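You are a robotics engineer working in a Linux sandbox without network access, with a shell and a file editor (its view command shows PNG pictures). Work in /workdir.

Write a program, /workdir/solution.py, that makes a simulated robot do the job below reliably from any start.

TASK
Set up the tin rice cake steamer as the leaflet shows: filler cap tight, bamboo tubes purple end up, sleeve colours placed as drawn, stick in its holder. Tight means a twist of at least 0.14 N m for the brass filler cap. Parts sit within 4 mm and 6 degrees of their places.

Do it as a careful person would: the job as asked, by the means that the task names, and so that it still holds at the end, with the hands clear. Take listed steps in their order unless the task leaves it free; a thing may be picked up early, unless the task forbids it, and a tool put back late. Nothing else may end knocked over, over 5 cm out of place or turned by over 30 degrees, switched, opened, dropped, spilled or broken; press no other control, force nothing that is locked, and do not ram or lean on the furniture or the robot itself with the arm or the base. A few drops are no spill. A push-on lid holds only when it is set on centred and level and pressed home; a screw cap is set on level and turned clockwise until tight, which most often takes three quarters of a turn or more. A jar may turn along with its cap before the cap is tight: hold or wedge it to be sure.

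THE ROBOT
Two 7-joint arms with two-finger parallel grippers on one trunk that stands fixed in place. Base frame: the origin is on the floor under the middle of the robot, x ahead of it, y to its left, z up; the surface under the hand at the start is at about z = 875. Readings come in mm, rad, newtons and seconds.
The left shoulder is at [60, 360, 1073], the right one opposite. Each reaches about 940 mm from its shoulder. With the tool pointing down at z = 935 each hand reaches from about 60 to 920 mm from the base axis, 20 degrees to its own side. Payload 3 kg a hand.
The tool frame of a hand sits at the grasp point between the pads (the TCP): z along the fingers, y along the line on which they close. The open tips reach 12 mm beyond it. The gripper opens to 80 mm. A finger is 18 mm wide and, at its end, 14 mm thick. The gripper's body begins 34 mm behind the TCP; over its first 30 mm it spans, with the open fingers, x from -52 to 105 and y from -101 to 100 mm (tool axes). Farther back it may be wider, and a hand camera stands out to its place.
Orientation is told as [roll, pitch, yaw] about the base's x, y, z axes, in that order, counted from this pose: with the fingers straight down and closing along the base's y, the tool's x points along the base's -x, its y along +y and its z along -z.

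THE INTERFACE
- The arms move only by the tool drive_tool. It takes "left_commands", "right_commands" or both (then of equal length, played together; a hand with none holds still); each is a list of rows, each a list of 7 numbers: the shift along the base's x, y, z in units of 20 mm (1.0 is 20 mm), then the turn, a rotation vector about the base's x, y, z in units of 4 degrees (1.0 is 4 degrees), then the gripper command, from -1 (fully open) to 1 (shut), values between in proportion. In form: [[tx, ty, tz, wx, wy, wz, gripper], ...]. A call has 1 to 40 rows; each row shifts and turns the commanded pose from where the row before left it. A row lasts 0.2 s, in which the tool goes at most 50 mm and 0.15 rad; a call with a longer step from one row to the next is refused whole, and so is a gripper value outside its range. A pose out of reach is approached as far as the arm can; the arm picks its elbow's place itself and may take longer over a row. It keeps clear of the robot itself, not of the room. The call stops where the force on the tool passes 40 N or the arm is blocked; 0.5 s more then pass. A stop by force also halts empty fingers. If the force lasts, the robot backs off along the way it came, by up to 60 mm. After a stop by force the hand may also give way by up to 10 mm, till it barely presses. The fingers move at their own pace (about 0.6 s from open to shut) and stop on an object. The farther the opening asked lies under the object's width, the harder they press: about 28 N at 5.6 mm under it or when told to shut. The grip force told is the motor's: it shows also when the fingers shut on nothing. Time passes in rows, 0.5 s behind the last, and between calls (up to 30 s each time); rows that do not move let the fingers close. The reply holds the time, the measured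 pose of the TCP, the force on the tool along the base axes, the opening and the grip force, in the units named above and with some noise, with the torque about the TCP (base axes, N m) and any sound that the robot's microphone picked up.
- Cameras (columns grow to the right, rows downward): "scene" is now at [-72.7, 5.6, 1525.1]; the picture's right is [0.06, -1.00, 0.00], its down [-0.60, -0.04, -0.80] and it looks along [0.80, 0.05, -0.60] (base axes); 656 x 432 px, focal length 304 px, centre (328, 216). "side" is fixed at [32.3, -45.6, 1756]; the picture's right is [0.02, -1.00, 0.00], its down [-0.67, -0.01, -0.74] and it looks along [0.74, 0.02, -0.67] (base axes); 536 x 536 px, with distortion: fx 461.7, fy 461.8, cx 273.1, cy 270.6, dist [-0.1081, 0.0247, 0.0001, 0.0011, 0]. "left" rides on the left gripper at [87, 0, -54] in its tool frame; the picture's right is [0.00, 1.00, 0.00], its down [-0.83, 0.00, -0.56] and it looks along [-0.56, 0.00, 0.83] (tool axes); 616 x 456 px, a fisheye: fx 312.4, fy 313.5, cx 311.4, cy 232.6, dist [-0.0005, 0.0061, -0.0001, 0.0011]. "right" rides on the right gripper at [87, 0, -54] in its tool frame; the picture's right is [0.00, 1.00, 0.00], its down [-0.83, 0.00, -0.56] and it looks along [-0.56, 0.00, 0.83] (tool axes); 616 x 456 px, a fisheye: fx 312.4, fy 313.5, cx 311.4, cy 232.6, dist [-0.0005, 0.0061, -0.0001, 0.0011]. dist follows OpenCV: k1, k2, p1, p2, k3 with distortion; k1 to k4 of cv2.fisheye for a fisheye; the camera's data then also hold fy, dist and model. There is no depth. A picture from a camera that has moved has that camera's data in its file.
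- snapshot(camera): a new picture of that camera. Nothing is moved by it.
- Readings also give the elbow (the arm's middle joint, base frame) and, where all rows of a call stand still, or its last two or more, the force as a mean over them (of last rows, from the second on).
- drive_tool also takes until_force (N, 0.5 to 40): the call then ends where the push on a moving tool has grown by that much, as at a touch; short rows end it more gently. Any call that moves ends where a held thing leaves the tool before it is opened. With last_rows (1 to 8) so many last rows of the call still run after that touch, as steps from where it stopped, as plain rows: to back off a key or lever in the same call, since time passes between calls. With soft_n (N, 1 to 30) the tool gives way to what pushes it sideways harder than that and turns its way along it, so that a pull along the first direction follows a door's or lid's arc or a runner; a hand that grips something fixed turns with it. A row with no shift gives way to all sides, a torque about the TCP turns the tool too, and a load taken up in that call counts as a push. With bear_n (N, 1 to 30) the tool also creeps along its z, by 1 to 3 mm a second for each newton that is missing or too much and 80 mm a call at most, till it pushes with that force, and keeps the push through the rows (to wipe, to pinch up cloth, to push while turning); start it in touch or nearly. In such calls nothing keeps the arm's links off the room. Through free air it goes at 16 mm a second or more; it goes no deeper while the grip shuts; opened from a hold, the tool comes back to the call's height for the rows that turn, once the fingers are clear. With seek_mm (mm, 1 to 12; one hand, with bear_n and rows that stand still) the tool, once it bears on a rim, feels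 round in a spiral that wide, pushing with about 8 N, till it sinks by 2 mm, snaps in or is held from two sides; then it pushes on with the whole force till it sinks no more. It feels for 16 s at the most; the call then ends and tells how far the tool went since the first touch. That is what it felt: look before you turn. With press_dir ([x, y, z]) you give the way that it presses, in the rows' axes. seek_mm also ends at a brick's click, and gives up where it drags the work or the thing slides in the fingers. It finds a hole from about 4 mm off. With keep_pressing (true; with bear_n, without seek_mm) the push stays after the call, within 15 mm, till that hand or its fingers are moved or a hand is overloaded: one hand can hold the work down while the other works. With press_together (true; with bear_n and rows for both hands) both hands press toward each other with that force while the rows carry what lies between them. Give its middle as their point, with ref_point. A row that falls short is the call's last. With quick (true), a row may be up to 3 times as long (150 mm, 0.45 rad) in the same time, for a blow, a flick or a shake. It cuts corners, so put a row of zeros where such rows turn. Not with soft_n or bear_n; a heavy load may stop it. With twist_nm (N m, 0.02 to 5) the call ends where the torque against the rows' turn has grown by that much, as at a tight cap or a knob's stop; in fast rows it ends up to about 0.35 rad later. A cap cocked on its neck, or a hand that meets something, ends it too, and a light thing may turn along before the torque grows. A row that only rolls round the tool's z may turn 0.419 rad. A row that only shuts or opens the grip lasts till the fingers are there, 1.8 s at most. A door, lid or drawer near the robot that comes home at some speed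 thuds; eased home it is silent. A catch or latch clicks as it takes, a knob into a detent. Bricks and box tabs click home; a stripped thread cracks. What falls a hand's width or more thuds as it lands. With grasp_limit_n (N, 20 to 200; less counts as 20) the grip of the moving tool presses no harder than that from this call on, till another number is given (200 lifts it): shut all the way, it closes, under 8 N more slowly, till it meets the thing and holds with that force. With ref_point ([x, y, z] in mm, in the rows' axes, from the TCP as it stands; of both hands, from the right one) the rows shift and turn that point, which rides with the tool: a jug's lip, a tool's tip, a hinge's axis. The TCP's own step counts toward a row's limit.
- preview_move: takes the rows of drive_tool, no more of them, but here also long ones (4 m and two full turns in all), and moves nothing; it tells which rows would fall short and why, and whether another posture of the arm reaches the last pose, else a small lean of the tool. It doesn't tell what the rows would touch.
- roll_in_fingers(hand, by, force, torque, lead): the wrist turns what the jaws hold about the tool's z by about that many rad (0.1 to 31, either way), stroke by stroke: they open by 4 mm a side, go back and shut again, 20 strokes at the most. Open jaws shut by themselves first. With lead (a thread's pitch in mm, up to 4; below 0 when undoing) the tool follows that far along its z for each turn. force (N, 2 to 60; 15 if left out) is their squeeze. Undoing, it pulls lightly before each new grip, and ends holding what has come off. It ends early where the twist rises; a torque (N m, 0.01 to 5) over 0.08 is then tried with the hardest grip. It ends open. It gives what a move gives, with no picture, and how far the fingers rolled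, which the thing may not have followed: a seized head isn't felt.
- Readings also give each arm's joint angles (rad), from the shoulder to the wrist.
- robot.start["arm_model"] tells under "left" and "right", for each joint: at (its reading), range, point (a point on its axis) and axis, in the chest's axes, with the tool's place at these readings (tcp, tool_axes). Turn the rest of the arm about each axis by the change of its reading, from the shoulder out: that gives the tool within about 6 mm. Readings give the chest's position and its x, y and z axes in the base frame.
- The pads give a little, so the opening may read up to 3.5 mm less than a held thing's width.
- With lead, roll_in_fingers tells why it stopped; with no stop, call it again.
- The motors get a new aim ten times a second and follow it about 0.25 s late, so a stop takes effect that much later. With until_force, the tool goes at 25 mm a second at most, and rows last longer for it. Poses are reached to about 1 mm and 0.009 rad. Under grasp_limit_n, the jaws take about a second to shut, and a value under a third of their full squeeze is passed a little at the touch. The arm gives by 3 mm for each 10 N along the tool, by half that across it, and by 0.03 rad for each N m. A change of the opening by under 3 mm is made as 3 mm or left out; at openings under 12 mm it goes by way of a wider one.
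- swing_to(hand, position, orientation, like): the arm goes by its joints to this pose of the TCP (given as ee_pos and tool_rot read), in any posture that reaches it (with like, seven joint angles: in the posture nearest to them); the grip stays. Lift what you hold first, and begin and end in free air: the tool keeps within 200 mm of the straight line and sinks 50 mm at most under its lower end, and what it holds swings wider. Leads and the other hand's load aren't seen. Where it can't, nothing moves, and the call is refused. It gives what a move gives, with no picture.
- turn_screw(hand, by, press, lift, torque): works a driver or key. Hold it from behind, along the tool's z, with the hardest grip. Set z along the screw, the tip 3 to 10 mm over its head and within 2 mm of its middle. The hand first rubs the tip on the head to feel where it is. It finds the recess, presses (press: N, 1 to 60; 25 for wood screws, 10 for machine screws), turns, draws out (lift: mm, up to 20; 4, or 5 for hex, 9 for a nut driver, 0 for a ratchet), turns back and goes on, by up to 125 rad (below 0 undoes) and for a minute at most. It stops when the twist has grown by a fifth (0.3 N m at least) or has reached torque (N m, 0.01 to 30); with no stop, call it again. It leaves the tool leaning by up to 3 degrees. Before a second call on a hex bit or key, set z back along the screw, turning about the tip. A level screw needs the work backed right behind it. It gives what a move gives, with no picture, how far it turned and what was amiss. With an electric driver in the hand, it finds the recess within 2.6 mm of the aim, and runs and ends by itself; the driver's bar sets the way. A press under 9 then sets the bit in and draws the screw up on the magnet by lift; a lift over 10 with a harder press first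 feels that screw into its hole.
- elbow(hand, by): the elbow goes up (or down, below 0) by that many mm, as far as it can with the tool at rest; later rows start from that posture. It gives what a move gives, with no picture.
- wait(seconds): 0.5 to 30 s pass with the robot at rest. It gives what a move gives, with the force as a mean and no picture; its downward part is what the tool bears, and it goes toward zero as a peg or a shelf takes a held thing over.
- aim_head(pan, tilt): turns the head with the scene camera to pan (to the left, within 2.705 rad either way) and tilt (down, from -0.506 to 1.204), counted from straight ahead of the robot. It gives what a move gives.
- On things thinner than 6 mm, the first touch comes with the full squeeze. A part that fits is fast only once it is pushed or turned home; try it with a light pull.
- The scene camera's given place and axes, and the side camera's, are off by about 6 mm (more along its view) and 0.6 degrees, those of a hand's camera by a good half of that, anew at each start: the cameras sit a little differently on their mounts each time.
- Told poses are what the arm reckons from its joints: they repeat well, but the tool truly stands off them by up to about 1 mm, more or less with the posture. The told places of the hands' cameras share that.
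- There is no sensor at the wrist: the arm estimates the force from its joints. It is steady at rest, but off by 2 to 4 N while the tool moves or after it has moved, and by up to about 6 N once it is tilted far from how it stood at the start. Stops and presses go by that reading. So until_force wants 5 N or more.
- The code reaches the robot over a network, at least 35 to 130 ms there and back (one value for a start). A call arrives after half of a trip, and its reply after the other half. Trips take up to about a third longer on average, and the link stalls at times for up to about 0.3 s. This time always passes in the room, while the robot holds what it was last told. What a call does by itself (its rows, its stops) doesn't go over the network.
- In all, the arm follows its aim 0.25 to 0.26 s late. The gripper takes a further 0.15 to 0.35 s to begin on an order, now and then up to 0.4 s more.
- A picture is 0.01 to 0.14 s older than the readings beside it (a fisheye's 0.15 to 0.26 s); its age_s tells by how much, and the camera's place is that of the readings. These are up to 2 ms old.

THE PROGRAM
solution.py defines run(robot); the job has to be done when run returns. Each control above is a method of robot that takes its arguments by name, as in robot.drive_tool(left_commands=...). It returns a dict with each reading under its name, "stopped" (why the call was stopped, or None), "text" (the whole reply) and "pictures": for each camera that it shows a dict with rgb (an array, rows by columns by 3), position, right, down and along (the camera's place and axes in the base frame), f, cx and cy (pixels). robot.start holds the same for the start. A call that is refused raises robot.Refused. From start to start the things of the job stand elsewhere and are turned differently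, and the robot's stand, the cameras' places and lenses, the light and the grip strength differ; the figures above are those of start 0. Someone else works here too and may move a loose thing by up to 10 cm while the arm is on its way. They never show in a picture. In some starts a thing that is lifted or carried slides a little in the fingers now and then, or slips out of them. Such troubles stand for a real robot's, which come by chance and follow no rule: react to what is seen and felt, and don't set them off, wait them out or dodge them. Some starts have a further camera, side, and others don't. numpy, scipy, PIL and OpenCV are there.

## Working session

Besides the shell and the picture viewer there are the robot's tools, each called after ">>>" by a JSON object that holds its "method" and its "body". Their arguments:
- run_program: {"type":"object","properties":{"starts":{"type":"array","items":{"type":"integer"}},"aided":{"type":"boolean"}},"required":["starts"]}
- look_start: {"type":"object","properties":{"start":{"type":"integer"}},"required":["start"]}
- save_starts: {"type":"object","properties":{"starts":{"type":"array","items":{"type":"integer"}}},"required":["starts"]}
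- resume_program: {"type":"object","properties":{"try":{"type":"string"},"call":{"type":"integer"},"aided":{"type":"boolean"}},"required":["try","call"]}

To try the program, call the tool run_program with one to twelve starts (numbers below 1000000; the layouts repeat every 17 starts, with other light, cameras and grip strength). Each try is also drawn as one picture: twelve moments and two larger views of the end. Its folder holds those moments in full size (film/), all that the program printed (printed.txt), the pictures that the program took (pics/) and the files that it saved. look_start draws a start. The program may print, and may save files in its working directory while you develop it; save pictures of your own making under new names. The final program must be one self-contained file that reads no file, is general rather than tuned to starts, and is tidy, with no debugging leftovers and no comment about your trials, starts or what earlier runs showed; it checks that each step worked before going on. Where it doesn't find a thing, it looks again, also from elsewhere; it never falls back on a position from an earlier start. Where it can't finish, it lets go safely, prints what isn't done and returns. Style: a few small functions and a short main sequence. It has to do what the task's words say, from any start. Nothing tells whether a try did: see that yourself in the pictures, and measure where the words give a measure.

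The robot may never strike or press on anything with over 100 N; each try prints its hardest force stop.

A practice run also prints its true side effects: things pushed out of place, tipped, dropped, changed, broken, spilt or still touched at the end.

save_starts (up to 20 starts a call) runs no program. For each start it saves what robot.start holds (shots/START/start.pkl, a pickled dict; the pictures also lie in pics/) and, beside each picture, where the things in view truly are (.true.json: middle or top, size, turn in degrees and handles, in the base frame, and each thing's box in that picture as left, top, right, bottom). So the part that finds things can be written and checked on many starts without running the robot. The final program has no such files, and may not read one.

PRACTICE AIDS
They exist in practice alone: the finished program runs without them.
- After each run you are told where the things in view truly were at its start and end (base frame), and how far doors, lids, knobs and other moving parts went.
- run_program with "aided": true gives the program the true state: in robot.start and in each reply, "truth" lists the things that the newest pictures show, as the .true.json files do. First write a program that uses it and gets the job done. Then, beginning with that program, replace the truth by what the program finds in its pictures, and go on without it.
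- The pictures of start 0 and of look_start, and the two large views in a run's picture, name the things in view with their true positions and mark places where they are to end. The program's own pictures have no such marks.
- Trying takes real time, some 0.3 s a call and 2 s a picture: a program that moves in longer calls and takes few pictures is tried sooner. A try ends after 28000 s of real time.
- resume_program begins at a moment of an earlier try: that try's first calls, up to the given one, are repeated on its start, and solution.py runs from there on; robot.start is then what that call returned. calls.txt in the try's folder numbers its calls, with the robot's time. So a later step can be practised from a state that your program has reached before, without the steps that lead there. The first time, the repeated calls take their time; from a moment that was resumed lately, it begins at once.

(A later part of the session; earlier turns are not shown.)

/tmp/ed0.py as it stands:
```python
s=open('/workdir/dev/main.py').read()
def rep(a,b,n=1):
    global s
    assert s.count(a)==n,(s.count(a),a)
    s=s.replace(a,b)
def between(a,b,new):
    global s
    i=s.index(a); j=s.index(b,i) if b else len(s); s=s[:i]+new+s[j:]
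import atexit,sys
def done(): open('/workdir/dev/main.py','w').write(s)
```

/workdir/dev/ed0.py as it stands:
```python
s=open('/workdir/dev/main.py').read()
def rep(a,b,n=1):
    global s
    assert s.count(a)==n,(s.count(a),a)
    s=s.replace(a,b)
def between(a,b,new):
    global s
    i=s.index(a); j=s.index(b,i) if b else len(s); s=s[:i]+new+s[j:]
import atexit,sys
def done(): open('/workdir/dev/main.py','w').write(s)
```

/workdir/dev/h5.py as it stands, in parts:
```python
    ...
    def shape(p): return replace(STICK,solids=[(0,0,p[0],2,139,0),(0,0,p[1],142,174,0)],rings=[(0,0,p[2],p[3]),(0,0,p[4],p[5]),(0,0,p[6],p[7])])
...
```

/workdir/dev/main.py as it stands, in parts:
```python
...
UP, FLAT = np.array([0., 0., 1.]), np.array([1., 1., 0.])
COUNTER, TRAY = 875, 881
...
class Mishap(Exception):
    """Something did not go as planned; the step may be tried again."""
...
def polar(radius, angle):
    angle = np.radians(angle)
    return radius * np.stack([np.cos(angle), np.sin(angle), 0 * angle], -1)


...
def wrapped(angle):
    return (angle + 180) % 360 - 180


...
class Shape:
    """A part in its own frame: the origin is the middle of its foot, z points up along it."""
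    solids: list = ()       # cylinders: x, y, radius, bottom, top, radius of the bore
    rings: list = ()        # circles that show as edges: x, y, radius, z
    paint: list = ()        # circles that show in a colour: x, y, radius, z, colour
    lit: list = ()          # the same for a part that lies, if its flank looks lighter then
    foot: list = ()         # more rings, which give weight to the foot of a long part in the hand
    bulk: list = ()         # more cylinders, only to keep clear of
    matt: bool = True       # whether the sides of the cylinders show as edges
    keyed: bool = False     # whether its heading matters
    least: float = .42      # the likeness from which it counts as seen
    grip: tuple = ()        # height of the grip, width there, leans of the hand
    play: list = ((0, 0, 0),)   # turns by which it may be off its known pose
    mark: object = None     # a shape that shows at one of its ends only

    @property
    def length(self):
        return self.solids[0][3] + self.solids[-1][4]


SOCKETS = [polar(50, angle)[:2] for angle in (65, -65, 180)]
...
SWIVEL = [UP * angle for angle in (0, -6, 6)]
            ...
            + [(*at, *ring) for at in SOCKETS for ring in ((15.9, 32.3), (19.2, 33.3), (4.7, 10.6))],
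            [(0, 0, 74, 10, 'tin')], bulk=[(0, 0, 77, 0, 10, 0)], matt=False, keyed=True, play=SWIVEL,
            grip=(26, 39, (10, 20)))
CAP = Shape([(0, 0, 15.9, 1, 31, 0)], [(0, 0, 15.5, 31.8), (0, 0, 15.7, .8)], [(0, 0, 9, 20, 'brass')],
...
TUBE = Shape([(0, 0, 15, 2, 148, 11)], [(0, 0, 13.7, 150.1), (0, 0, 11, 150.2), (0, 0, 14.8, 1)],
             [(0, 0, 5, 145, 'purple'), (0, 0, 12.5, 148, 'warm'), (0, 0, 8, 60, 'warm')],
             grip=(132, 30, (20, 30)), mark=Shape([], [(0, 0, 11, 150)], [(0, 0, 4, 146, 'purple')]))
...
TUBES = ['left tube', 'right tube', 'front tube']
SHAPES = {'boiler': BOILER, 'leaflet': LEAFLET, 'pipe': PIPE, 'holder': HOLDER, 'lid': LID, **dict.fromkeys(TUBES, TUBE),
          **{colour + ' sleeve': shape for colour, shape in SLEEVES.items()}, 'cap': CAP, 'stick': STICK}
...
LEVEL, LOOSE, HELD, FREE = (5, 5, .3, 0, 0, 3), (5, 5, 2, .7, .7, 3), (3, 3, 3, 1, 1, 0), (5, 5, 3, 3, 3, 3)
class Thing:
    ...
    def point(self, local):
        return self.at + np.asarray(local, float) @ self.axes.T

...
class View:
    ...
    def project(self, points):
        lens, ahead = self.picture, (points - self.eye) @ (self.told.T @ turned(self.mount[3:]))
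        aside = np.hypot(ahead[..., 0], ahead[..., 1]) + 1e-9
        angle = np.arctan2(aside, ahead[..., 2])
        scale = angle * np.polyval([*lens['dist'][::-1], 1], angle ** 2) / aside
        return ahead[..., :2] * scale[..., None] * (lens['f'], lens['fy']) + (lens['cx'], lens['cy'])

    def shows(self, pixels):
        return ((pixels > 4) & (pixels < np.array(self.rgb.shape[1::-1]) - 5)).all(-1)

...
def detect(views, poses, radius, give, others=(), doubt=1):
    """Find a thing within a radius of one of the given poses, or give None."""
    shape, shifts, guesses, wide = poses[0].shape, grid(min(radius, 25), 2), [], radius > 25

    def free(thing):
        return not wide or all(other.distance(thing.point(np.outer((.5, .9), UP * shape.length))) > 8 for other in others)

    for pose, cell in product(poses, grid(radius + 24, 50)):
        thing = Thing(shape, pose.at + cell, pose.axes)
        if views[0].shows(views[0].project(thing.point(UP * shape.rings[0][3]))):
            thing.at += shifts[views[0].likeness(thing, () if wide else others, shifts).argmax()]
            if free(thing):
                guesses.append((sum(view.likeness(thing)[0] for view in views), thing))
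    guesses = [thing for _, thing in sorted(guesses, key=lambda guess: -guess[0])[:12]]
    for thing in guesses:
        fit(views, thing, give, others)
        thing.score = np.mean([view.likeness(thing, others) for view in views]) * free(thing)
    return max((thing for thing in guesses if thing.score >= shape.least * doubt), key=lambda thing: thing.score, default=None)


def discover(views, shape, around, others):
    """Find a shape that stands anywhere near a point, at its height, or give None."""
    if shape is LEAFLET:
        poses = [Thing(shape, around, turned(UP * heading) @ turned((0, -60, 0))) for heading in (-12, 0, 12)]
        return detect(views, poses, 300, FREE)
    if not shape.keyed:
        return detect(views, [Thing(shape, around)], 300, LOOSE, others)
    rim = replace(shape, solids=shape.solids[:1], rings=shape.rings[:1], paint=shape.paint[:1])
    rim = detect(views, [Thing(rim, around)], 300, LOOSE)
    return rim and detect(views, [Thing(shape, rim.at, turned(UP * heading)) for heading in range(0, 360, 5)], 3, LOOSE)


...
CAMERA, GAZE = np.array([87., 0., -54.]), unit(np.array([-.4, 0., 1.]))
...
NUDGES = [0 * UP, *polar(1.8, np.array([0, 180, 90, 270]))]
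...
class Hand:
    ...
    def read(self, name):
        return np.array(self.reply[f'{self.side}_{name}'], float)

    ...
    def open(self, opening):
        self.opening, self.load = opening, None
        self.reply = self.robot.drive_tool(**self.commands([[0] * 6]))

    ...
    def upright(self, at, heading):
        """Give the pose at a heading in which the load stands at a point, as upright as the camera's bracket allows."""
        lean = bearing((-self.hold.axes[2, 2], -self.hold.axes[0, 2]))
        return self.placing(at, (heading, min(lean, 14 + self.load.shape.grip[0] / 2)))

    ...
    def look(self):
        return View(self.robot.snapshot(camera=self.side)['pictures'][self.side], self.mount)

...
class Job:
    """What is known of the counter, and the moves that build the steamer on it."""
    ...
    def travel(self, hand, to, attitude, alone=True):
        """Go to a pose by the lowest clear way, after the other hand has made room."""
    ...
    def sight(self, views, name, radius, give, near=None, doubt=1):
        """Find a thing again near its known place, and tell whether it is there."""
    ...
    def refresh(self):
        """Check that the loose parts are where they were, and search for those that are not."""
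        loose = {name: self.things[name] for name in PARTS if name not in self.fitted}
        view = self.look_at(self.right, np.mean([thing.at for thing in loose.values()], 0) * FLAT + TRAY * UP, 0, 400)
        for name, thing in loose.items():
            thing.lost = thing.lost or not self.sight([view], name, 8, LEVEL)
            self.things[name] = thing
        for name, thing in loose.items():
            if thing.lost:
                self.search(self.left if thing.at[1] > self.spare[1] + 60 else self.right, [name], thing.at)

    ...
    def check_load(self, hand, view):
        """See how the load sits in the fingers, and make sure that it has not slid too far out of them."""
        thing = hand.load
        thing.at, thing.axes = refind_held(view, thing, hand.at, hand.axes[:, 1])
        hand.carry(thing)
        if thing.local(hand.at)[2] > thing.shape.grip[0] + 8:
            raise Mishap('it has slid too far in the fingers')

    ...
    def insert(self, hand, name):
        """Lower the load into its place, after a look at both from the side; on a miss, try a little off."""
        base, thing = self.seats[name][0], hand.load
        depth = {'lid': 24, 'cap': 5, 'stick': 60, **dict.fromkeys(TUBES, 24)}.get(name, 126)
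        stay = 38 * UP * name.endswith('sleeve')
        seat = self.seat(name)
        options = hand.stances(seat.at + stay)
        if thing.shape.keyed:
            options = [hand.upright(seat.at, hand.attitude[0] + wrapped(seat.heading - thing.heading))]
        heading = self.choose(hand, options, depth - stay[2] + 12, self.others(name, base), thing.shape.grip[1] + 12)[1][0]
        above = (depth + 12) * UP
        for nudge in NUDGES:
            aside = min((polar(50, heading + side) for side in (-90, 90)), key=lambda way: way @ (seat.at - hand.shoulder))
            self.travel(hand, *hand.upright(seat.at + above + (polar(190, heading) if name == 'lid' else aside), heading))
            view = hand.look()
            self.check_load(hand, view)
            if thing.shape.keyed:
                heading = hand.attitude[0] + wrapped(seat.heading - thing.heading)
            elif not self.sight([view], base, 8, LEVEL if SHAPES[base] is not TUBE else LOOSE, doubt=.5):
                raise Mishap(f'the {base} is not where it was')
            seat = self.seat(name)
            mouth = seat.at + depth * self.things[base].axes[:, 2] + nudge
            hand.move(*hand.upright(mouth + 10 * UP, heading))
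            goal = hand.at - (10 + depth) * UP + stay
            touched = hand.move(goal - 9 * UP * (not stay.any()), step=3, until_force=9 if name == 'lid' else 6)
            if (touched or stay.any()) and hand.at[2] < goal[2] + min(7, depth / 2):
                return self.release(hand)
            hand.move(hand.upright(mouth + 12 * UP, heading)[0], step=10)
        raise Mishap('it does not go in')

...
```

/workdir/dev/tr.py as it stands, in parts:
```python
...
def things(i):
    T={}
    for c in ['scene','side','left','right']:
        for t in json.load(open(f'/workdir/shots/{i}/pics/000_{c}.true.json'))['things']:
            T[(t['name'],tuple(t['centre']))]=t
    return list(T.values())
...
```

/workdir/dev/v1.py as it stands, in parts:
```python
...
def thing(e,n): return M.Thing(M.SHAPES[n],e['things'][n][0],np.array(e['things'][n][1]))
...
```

```bash
cd /workdir; dev/py - <<'E'
exec(open('/workdir/dev/ed0.py').read())
rep("    foot: list = ()         # more rings, which give weight to the foot of a long part in the hand","    foot: list = ()         # more rings, which give weight to the foot of a part in the hand")
rep("""            [(0, 0, 74, 10, 'tin')], bulk=[(0, 0, 77, 0, 10, 0)], matt=False, keyed=True, play=SWIVEL,
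            grip=(26, 39, (10, 20)))""","""            [(0, 0, 74, 10, 'tin')], foot=[(0, 0, 83.4, 9.5)] + [(*at, 20.4, 10.8) for at in SOCKETS],
            bulk=[(0, 0, 77, 0, 10, 0)], matt=False, keyed=True, play=SWIVEL, grip=(26, 39, (10, 20)))""")
rep("        if views[0].shows(views[0].project(thing.point(UP * shape.rings[0][3]))):","        if not wide or views[0].shows(views[0].project(thing.point(UP * shape.rings[0][3]))):")
rep("for heading in range(0, 360, 5)], 3, LOOSE)","for heading in range(0, 360, 5)], 3, LOOSE, others)")
rep("""        above = (depth + 12) * UP
        for nudge in NUDGES:
            aside = min((polar(50, heading + side) for side in (-90, 90)), key=lambda way: way @ (seat.at - hand.shoulder))
            self.travel(hand, *hand.upright(seat.at + above + (polar(190, heading) if name == 'lid' else aside), heading))
            view = hand.look()
            self.check_load(hand, view)
            if thing.shape.keyed:
                heading = hand.attitude[0] + wrapped(seat.heading - thing.heading)
            elif not self.sight([view], base, 8, LEVEL if SHAPES[base] is not TUBE else LOOSE, doubt=.5):
                raise Mishap(f'the {base} is not where it was')
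            seat = self.seat(name)
""","""        aside = min((polar(50, heading + side) for side in (-90, 90)), key=lambda way: way @ (seat.at - hand.shoulder))
        if name == 'lid':
            aside = polar(CAMERA[0], heading) + polar(50, seat.heading)
        for nudge in NUDGES:
            self.travel(hand, *hand.upright(seat.at + (depth + 12) * UP + aside, heading))
            view = hand.look()
            self.check_load(hand, view)
            if not self.sight([view], base, 8, LOOSE if base in TUBES else LEVEL, doubt=.5):
                raise Mishap(f'the {base} is not where it was')
            seat = self.seat(name)
            if thing.shape.keyed:
                heading = hand.attitude[0] + wrapped(seat.heading - thing.heading)
""")
rep("goal[2] + min(7, depth / 2)","goal[2] + min(4, depth / 2)")
rep("""            thing.lost = thing.lost or not self.sight([view], name, 8, LEVEL)
""","""            thing.lost = thing.lost or (thing.at[2] < TRAY + 50 and not self.sight([view], name, 8, LEVEL))
""")
done()
E
grep -n "stay" dev/main.py; cat dev/buildtip; ls dev/*tip*
```

```text
483:        """Tell whether the wrist stays on the shoulder's side of the hand, unless the hand leans little."""
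831:        stay = 38 * UP * name.endswith('sleeve')
833:        options = hand.stances(seat.at + stay)
836:        heading = self.choose(hand, options, depth - stay[2] + 12, self.others(name, base), thing.shape.grip[1] + 12)[1][0]
851:            goal = hand.at - (10 + depth) * UP + stay
852:            touched = hand.move(goal - 9 * UP * (not stay.any()), step=3, until_force=9 if name == 'lid' else 6)
853:            if (touched or stay.any()) and hand.at[2] < goal[2] + min(4, depth / 2):
#!/bin/sh
cd /workdir; (cat dev/main.py dev/tail.py; echo "SEED = ${1:-0}"; cat dev/tip.py) > solution.py; dev/py -c "import solution" && wc -l dev/main.py
dev/buildtip
dev/tip.py
```

```bash
cd /workdir; cat > dev/x_move.py <<'E'

_rng=np.random.default_rng(SEED); _done=set()
def _shift(job,stage):
    if stage in _done: return 0*UP
    _done.add(stage); d=polar(_rng.uniform(35,80),_rng.uniform(120,330)); print('SHIFT',stage,d)
    for n in ('boiler','pipe','holder',*job.fitted):
        if n in job.things: job.things[n].at=job.things[n].at+d
    return d
_fetch=Job.fetch
def fetch(self,name):
    if name in ('lid','cap','right tube'): _shift(self,name)
    return _fetch(self,name)
Job.fetch=fetch
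_hb=Job.hold_boiler
def hold_boiler(self):
    if 'hold' not in _done:
        _s=Job.sight
        def sight(self,*a,**k):
            r=_s(self,*a,**k); _shift(self,'hold'); Job.sight=_s; return r
        Job.sight=sight
    return _hb(self)
Job.hold_boiler=hold_boiler
_steps=steps
def steps(job):
    for s in _steps(job):
        if 'front tube' in s[0]: return
        yield s
E
(cat dev/main.py dev/tail.py; echo "SEED=1"; sed 's/default_rng(SEED)/default_rng()/' dev/x_move.py) > solution.py; dev/py -c "import solution"
```

```text
(no output)
```

>>> {"method": "run_program", "body": {"starts": [28,44,47,48], "aided": true}}

```text
start 28: the program ran to its end; ended at 795 s after 441 calls; force stops 0; side effects: none; picture: runs/037_start28/film.png
truly, at the start (base frame, mm): tin steamer boiler middle [679.0, 196.0, 935.0], turned -96.0 degrees; tin nozzle lid middle [690.0, -62.0, 898.0], turned -55.0 degrees; bamboo tube middle [745.0, -213.0, 956.0], turned -90.0 degrees; cloth grip sleeve middle [642.0, -249.0, 916.0], turned -90.0 degrees; bamboo tube middle [745.0, -269.0, 956.0], turned -90.0 degrees; cloth grip sleeve middle [642.0, -313.0, 916.0], turned -90.0 degrees; bamboo tube middle [745.0, -325.0, 956.0], turned -90.0 degrees; cloth grip sleeve middle [642.0, -185.0, 916.0], turned -90.0 degrees; push stick middle [743.0, -371.0, 969.0], turned -90.0 degrees; brass filler cap middle [645.0, -367.0, 897.0], turned -90.0 degrees; steamer parts tray middle [690.0, -180.0, 892.0], turned -90.0 degrees; ice block middle [861.0, 138.0, 896.0], turned -180.0 degrees; ice block middle [885.0, 90.0, 896.0], turned -180.0 degrees
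truly, at the end (base frame, mm): tin steamer boiler middle [679.0, 195.0, 935.0], turned -98.0 degrees; tin nozzle lid middle [678.0, 194.0, 990.0], turned -98.0 degrees; bamboo tube middle [705.0, 236.0, 1058.0], turned 8.0 degrees; cloth grip sleeve middle [642.0, -249.0, 916.0], turned -90.0 degrees; bamboo tube middle [693.0, 146.0, 1058.0], turned 15.0 degrees; cloth grip sleeve middle [642.0, -313.0, 916.0], turned -90.0 degrees; bamboo tube middle [745.0, -325.0, 956.0], turned -90.0 degrees; cloth grip sleeve middle [642.0, -185.0, 916.0], turned -90.0 degrees; push stick middle [745.0, -371.0, 968.0], turned -90.0 degrees; brass filler cap middle [734.0, 187.0, 1000.0], turned 176.0 degrees; steamer leaflet middle [677.0, 545.0, 1008.0], turned -89.0 degrees; steamer parts tray middle [690.0, -180.0, 892.0], turned -90.0 degrees
truly, parts that move: bowl cabinet left drawer slides from 0 (shut) to 328 (open) mm: 0 at the start, 0 to 0 on the way, 0 at the end; bowl cabinet right drawer slides from 0 (shut) to 328 (open) mm: 0 at the start, 0 to 0 on the way, 0 at the end
['put on the lid: the boiler is not where it was', 'put on the lid: the boiler has moved', 'put on the cap: the pipe is not where it was', 'tighten the cap: the fingers missed it', 'put in the right tube: the lid is not where it was', 'The steamer is set up.'] The steamer is set up.

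start 44: the program ran to its end; ended at 777 s after 445 calls; force stops 0; side effects: none; picture: runs/037_start44/film.png
truly, at the start (base frame, mm): tin steamer boiler middle [682.0, 203.0, 935.0], turned -95.0 degrees; tin nozzle lid middle [686.0, -53.0, 898.0], turned -57.0 degrees; bamboo tube middle [736.0, -206.0, 956.0], turned -92.0 degrees; cloth grip sleeve middle [632.0, -239.0, 916.0], turned -92.0 degrees; bamboo tube middle [735.0, -262.0, 956.0], turned -92.0 degrees; cloth grip sleeve middle [630.0, -303.0, 916.0], turned -92.0 degrees; bamboo tube middle [733.0, -318.0, 956.0], turned -92.0 degrees; cloth grip sleeve middle [634.0, -175.0, 916.0], turned -92.0 degrees; push stick middle [729.0, -364.0, 969.0], turned -92.0 degrees; brass filler cap middle [632.0, -357.0, 897.0], turned -92.0 degrees; steamer parts tray middle [682.0, -171.0, 892.0], turned -92.0 degrees; calamansi middle [849.0, -507.0, 889.0], turned -101.0 degrees; calamansi middle [851.0, -549.0, 888.0], turned 180.0 degrees
truly, at the end (base frame, mm): tin steamer boiler middle [682.0, 203.0, 935.0], turned -96.0 degrees; tin nozzle lid middle [681.0, 203.0, 990.0], turned -96.0 degrees; bamboo tube middle [707.0, 246.0, 1058.0], turned 7.0 degrees; cloth grip sleeve middle [632.0, -239.0, 916.0], turned -92.0 degrees; bamboo tube middle [697.0, 156.0, 1058.0], turned 11.0 degrees; cloth grip sleeve middle [676.0, -316.0, 916.0], turned -91.0 degrees; bamboo tube middle [733.0, -318.0, 956.0], turned -92.0 degrees; cloth grip sleeve middle [634.0, -175.0, 916.0], turned -92.0 degrees; push stick middle [731.0, -364.0, 968.0], turned -92.0 degrees; brass filler cap middle [736.0, 197.0, 1000.0], turned -164.0 degrees; steamer leaflet middle [678.0,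 562.0, 1008.0], turned -86.0 degrees; steamer parts tray middle [682.0, -171.0, 892.0], turned -92.0 degrees
truly, parts that move: bowl cabinet left drawer slides from 0 (shut) to 328 (open) mm: 0 at the start, 0 to 0 on the way, 0 at the end; bowl cabinet right drawer slides from 0 (shut) to 328 (open) mm: 0 at the start, 0 to 0 on the way, 0 at the end
['put on the lid: the boiler is not where it was', 'put on the lid: the boiler has moved', 'put on the cap: the pipe is not where it was', 'tighten the cap: the fingers missed it', 'put in the right tube: it slipped out of the fingers', 'The steamer is set up.'] The steamer is set up.

start 47: the program ran to its end; ended at 862 s after 480 calls; force stops 0; side effects: none; picture: runs/037_start47/film.png
truly, at the start (base frame, mm): tin steamer boiler middle [659.0, 211.0, 935.0], turned -91.0 degrees; tin nozzle lid middle [681.0, -65.0, 898.0], turned -52.0 degrees; bamboo tube middle [744.0, -213.0, 956.0], turned -87.0 degrees; cloth grip sleeve middle [643.0, -254.0, 916.0], turned -87.0 degrees; bamboo tube middle [747.0, -269.0, 956.0], turned -87.0 degrees; cloth grip sleeve middle [646.0, -318.0, 916.0], turned -87.0 degrees; bamboo tube middle [750.0, -325.0, 956.0], turned -87.0 degrees; cloth grip sleeve middle [639.0, -190.0, 916.0], turned -87.0 degrees; push stick middle [750.0, -371.0, 969.0], turned -87.0 degrees; brass filler cap middle [652.0, -372.0, 897.0], turned -87.0 degrees; steamer parts tray middle [687.0, -183.0, 892.0], turned -87.0 degrees; drinking glass middle [860.0, -235.0, 918.0], turned 180.0 degrees
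truly, at the end (base frame, mm): tin steamer boiler middle [661.0, 208.0, 935.0], turned -93.0 degrees; tin nozzle lid middle [659.0, 208.0, 990.0], turned -92.0 degrees; bamboo tube middle [682.0, 253.0, 1058.0], turned 13.0 degrees; cloth grip sleeve middle [643.0, -254.0, 916.0], turned -87.0 degrees; bamboo tube middle [678.0, 162.0, 1058.0], turned 20.0 degrees; cloth grip sleeve middle [646.0, -318.0, 916.0], turned -87.0 degrees; bamboo tube middle [750.0, -325.0, 956.0], turned -87.0 degrees; cloth grip sleeve middle [639.0, -190.0, 916.0], turned -87.0 degrees; push stick middle [752.0, -371.0, 968.0], turned -87.0 degrees; brass filler cap middle [716.0, 205.0, 1000.0], turned 111.0 degrees; steamer leaflet middle [690.0, 550.0, 1008.0], turned -90.0 degrees; steamer parts tray middle [687.0, -183.0, 892.0], turned -87.0 degrees
truly, parts that move: bowl cabinet left drawer slides from 0 (shut) to 328 (open) mm: 0 at the start, 0 to 0 on the way, 0 at the end; bowl cabinet right drawer slides from 0 (shut) to 328 (open) mm: 0 at the start, 0 to 0 on the way, 0 at the end
['put on the lid: the boiler has moved', 'put on the cap: the pipe is not where it was', 'put on the cap: it is no longer there', 'tighten the cap: the fingers missed it', 'put in the right tube: the lid is not where it was', 'The steamer is set up.'] The steamer is set up.

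start 48: the program ran to its end; ended at 877 s after 491 calls; force stops 0; side effects: none; picture: runs/037_start48/film.png
truly, at the start (base frame, mm): tin steamer boiler middle [761.0, 152.0, 935.0], turned -89.0 degrees; tin nozzle lid middle [732.0, -108.0, 898.0], turned -57.0 degrees; bamboo tube middle [781.0, -261.0, 956.0], turned -92.0 degrees; cloth grip sleeve middle [677.0, -293.0, 916.0], turned -92.0 degrees; bamboo tube middle [779.0, -317.0, 956.0], turned -92.0 degrees; cloth grip sleeve middle [674.0, -357.0, 916.0], turned -92.0 degrees; bamboo tube middle [777.0, -372.0, 956.0], turned -92.0 degrees; cloth grip sleeve middle [679.0, -229.0, 916.0], turned -92.0 degrees; push stick middle [773.0, -419.0, 969.0], turned -92.0 degrees; brass filler cap middle [675.0, -411.0, 897.0], turned -92.0 degrees
truly, at the end (base frame, mm): tin steamer boiler middle [760.0, 152.0, 935.0], turned -92.0 degrees; tin nozzle lid middle [760.0, 151.0, 990.0], turned -92.0 degrees; bamboo tube middle [783.0, 195.0, 1058.0], turned 5.0 degrees; cloth grip sleeve middle [677.0, -293.0, 916.0], turned -92.0 degrees; bamboo tube middle [779.0, 106.0, 1058.0], turned 22.0 degrees; cloth grip sleeve middle [721.0, -383.0, 916.0], turned -91.0 degrees; bamboo tube middle [777.0, -372.0, 956.0], turned -92.0 degrees; cloth grip sleeve middle [679.0, -229.0, 916.0], turned -92.0 degrees; push stick middle [775.0, -418.0, 968.0], turned -92.0 degrees; brass filler cap middle [815.0, 150.0, 1000.0], turned -169.0 degrees; steamer leaflet middle [746.0, 521.0, 1008.0], turned -89.0 degrees; steamer parts tray middle [727.0, -226.0, 892.0], turned -92.0 degrees
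truly, parts that move: bowl cabinet left drawer slides from 0 (shut) to 328 (open) mm: 0 at the start, 0 to 0 on the way, 0 at the end; bowl cabinet right drawer slides from 0 (shut) to 328 (open) mm: 0 at the start, 0 to 0 on the way, 0 at the end; ice crusher lid turns from 0 (shut) to 110 (open) degrees: -0 at the start, -0 to -0 on the way, -0 at the end
['put on the lid: the boiler has moved', 'put on the cap: the pipe is not where it was', 'put on the cap: it has slid too far in the fingers', 'tighten the cap: the fingers missed it', 'put in the right tube: the lid is not where it was', 'The steamer is set up.'] The steamer is set up.
```

```bash
cd /workdir; dev/sum 037 16
```

```text
== 037_start28 lidtries 1 inserts 17 torque 0.37 0.30 
      1 SHIFT lid [ 21. -69.   0.]
      1 put on the lid: the boiler is not where it was
      1 put on the lid: the boiler has moved
      1 SHIFT cap [ -0.6 -36.7   0. ]
      1 put on the cap: the pipe is not where it was
      1 SHIFT hold [-38.9 -27.5   0. ]
      1 tighten the cap: the fingers missed it
      1 SHIFT right tube [-48.2  33.7   0. ]
      1 put in the right tube: the lid is not where it was
      1 The steamer is set up.
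== 037_start44 lidtries 1 inserts 15 torque 0.13 0.23 0.35 
      1 SHIFT lid [-73.6   2.1   0. ]
      1 put on the lid: the boiler is not where it was
      1 put on the lid: the boiler has moved
      1 SHIFT cap [-44.  -21.3   0. ]
      1 put on the cap: the pipe is not where it was
      1 SHIFT hold [-45.7 -49.8   0. ]
      1 tighten the cap: the fingers missed it
      1 SHIFT right tube [-46.5  44.4   0. ]
      1 put in the right tube: it slipped out of the fingers
      1 The steamer is set up.
== 037_start47 lidtries 1 inserts 18 torque 0.02 0.40 0.62 
      1 SHIFT lid [-15.5 -73.5   0. ]
      1 put on the lid: the boiler is not where it was
      1 put on the lid: the boiler has moved
      1 SHIFT cap [ 28.9 -49.1   0. ]
      1 put on the cap: the pipe is not where it was
      1 put on the cap: it is no longer there
      1 SHIFT hold [-54.   26.3   0. ]
      1 tighten the cap: the fingers missed it
      1 SHIFT right tube [-30.1 -24.6   0. ]
      1 put in the right tube: the lid is not where it was
      1 The steamer is set up.
== 037_start48 lidtries 1 inserts 18 torque 0.30 0.14 0.25 0.27 
      1 SHIFT lid [-31.5 -18.7   0. ]
      1 put on the lid: the boiler is not where it was
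      1 put on the lid: the boiler has moved
      1 SHIFT cap [-36.8 -62.4   0. ]
      1 put on the cap: the pipe is not where it was
      1 put on the cap: it has slid too far in the fingers
      1 SHIFT hold [  9.3 -44.1   0. ]
      1 tighten the cap: the fingers missed it
      1 SHIFT right tube [ 39.6 -39.8   0. ]
      1 put in the right tube: the lid is not where it was
      1 The steamer is set up.
```

```bash
cd /workdir; dev/ex 037_start47 "the pipe is not where" 44 170 | grep -v "SEE stick\|SEE tube\|SEE sleeve"; echo; dev/ex 037_start48 "the pipe is not where" 60 170 | grep -v "SEE stick\|SEE tube\|SEE sleeve\|SEE lid\|SEE rim" | head -24;  grep -h -A3 "SEE boiler.*r8" runs/037_*/out.txt | grep -v "LOW\|^--" | cut -c1-150 | head -20
```

```text
put on the cap: the pipe is not where it was
   STOP left put_down [657.1 -46.4 908.2] to [657.5 -45.7 890.4] [-64.6  12.1] F [-1.1 -0.6 -0.6] w 30.8 stopped in row 16 (left hand): the force on t 
   SEE rim #38 left r12 0.10 LOW by sight [673.6 165.5 973. ] d[-14.1   5.1  -0. ] tilt 0.0  0.1s
   SEE rim #38 left r12 0.09 LOW by sight [679.  165.4 973. ] d[-8.7  5.   0. ] tilt 0.0  0.1s
   SEE rim #38 left r12 0.05 LOW by sight [679.8 147.8 973. ] d[ -8.  -12.6  -0. ] tilt 0.0  0.1s
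   SEE rim #40 left r300 0.61 by search [659.3 209.  973. ] d tilt 0.3  1.0s
   SEE lid #40 left r3 0.64 by search [659.2 209.2 972.7] d[-0.   0.3 -0.3] tilt 0.4 ERR [-0.9 -0.8 -0.3] tt 0 dyaw 0.1 1.4s
   SEE cap #42 right r8 0.69 by sight [658.4 -48.4 881.2] d[ 2.8  0.2 -0. ] tilt 0.8 ERR [ 0.5 -0.1  0.2] tt 0 0.0s
   CHOOSE left [655.7 -48.2 908.2] [-34.4  12. ] room 19.5 stretch 598
   SEE cap #43 left r14 0.04 LOW by sight [670.  -56.7 881.2] d[14.4 -8.2  0. ] tilt 0.8 ERR [ 8.1 80.5  0.2] tt 0 0.0s
put on the cap: it is no longer there
   SEE rim #44 left r12 0.63 by sight [659.  209.4 973. ] d[-0.3  0.2 -0. ] tilt 0.0  0.1s
   SEE rim #44 left r12 0.63 by sight [659.  209.4 973. ] d[-0.3  0.2 -0. ] tilt 0.0  0.1s
   SEE rim #44 left r12 0.63 by sight [659.  209.4 973. ] d[-0.3  0.2 -0. ] tilt 0.0  0.1s

put on the cap: the pipe is not where it was
   STOP left put_down [707.9 -92.9 908.2] to [708.7 -92.3 890.1] [44.6 12.2] F [-0.2  1.4  2.2] w 30.8 stopped in row 16 (left hand): the force on t 
   SEE cap #42 right r8 0.65 by sight [711.3 -92.5 881.2] d[2.8 0.2 0. ] tilt 0.4 ERR [ 2.2 -0.6  0.2] tt 0 0.0s
   CHOOSE left [708.3 -92.9 908.2] [-34.9  12. ] room 18.0 stretch 666
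   SEE cap #45 left r14 0.68 by sight [708.9 -92.8 880.7] d[ 0.4 -0.1 -0.5] tilt 0.3 ERR [-0.2 -0.9 -0.3] tt 0 0.0s
   LOAD cap #46 left 0.60 tcp in thing [ 0.6 -0.2 31.4] tilt 0.6 w 30.8 ERR [ 0.4 -1.2 -0.7] tt 1
   CHOOSE left [ 816.   151.2 1021.4] [-85.4  12.3] room 12.0 stretch 701
put on the cap: it has slid too far in the fingers
   STOP left put_down [710.9 -94.1 917.7] to [709.9 -94.8 899.4] [-34.6  12. ] F [-1.5  3.3  1. ] w 30.4 stopped in row 16 (left hand): the force on t 
   SEE cap #50 right r8 0.67 by sight [712.3 -92.9 881. ] d[ 2.3 -1.   0. ] tilt 0.9 ERR [ 2.3 -0.1  0. ] tt 0 0.0s
   CHOOSE left [709.9 -92.3 908. ] [-34.8  12. ] room 18.2 stretch 667
   SEE cap #51 left r14 0.66 by sight [710.  -93.1 880.9] d[-0.  -1.1 -0.1] tilt 0.7 ERR [-0.  -0.3 -0.1] tt 0 0.0s
   LOAD cap #52 left 0.76 tcp in thing [ 0.3  0.2 27.3] tilt 0.3 w 31.1 ERR [-0.4 -0.3 -0.4] tt 0
   CHOOSE left [ 816.4  151.7 1017.3] [-85.4  11.8] room 12.6 stretch 701
   LOAD cap #53 left 0.74 tcp in thing [ 0.7 -0.5 27.1] tilt 0.4 w 31.1 ERR [-0.1  0.3  0.1] tt 0
   SEE pipe #53 left r8 0.91 by sight [815.8 153.7 995. ] d[-0.5  1.7  0. ] tilt 0.0  0.0s
   STOP left insert [ 816.5  153.3 1016.3] to [ 815.5  153.  1008.1] [-85.7  11.7] F [-0.8  0.8  0. ] w 31.1 stopped in row 9 (left hand): the force on th 
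   SEE cap #54 left r10 0.70 by sight [816.5 153.4 989.2] d[ 0.4  1.  -0.8] tilt 0.2 ERR [ 0.4 -0.6 -0.8] tt 0 0.0s
put on the lid: the boiler is not where it was
   STOP left put_down [649.2 -92.  907.8] to [648.8 -91.1 889.3] [-55.  10.] F [ 0.6 -0.2 -2.2] w 39.0 stopped in row 16 (left hand): the force on t 
   SHORT left travel [ 687.9  121.6 1171.5] to [ 689.1  120.2 1171.8] [30.  0.] F [ 0.2 -0.5 -1. ] w 63.0  [0.154, 0.387, 0.274, 1.299, -0.101, 1.468,
   SEE boiler #29 left r8 0.72 by sight [679.5 195.8 875. ] d[-0.1  0.1 -0. ] tilt 0.0 ERR [ 0.5 -0.2  0. ] tt 0 dyaw -0.4 0.0s
   SEE boiler #29 left r8 0.60 by sight [679.7 201.6 875.1] d[0.2 5.9 0.1] tilt 0.0 ERR [0.7 5.6 0.1] tt 0 dyaw -6.2 0.0s
   SEE boiler #29 left r8 0.64 by sight [678.8 191.8 875. ] d[-0.7 -3.9 -0. ] tilt 0.0 ERR [-0.2 -4.2 -0. ] tt 0 dyaw 4.0 0.0s
   STOP left insert [ 629.2  200.1 1000.4] to [628.6 199.8 990.3] [-96.4  10. ] F [ 0.8  0.4 -0.3] w 39.0 stopped in row 14 (left hand): the force on 
   SEE lid #30 left r10 0.60 by sight [678.8 194.6 973. ] d[-0.6 -1.1 -0.1] tilt 0.2 ERR [-0.2 -0.3 -0. ] tt 0 dyaw -0.0 0.1s
   SEE lid #30 left r10 0.60 by sight [678.8 194.6 973. ] d[-0.6 -1.1 -0.1] tilt 0.2 ERR [-0.2 -0.3 -0. ] tt 0 dyaw -0.1 0.1s
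put on the lid: the boiler is not where it was
   STOP left put_down [644.  -80.6 907.7] to [643.3 -80.3 889.3] [-56.4   9.6] F [-0.7  0.  -1.2] w 38.9 stopped in row 16 (left hand): the force on t
   SEE boiler #29 left r8 0.79 by sight [681.6 203.4 874.8] d[-0.2  0.5 -0.1] tilt 0.0 ERR [-0.4  0.4 -0.2] tt 0 dyaw 0.1 0.0s
   SEE boiler #29 left r8 0.71 by sight [681.5 207.9 875. ] d[-0.4  4.9  0.1] tilt 0.0 ERR [-0.5  4.9 -0. ] tt 0 dyaw -4.3 0.0s
   SEE boiler #29 left r8 0.72 by sight [681.1 199.  874.9] d[-0.8 -4.   0. ] tilt 0.0 ERR [-0.9 -4.  -0.1] tt 0 dyaw 4.8 0.0s
   STOP left insert [631.9 208.  998.6] to [631.4 208.3 990.3] [-95.1   9.7] F [-1.8 -0.6 -0.7] w 38.9 stopped in row 14 (left hand): the force on t 
   SEE lid #30 left r10 0.59 by sight [681.3 203.1 972.2] d[-0.3 -0.4 -0.6] tilt 0.3 ERR [ 0.3  0.1 -0.8] tt 0 dyaw 0.2 0.1s
   SEE lid #30 left r10 0.59 by sight [681.4 203.1 972.2] d[-0.3 -0.4 -0.6] tilt 0.3 ERR [ 0.3  0.1 -0.8] tt 0 dyaw 0.2 0.1s
put on the lid: the boiler is not where it was
   STOP left put_down [642.1 -96.2 906.8] to [642.  -95.3 889.2] [-52.3  10. ] F [-0.9  0.3 -2.2] w 38.9 stopped in row 16 (left hand): the force on t
   SEE boiler #29 left r8 0.61 by sight [658.  211.1 874.9] d[-0.3  0.8 -0.1] tilt 0.0 ERR [-1.   0.1 -0.1] tt 0 dyaw -1.0 0.0s
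```

```bash
cd /workdir; dev/build
```

```text
975 dev/main.py
```

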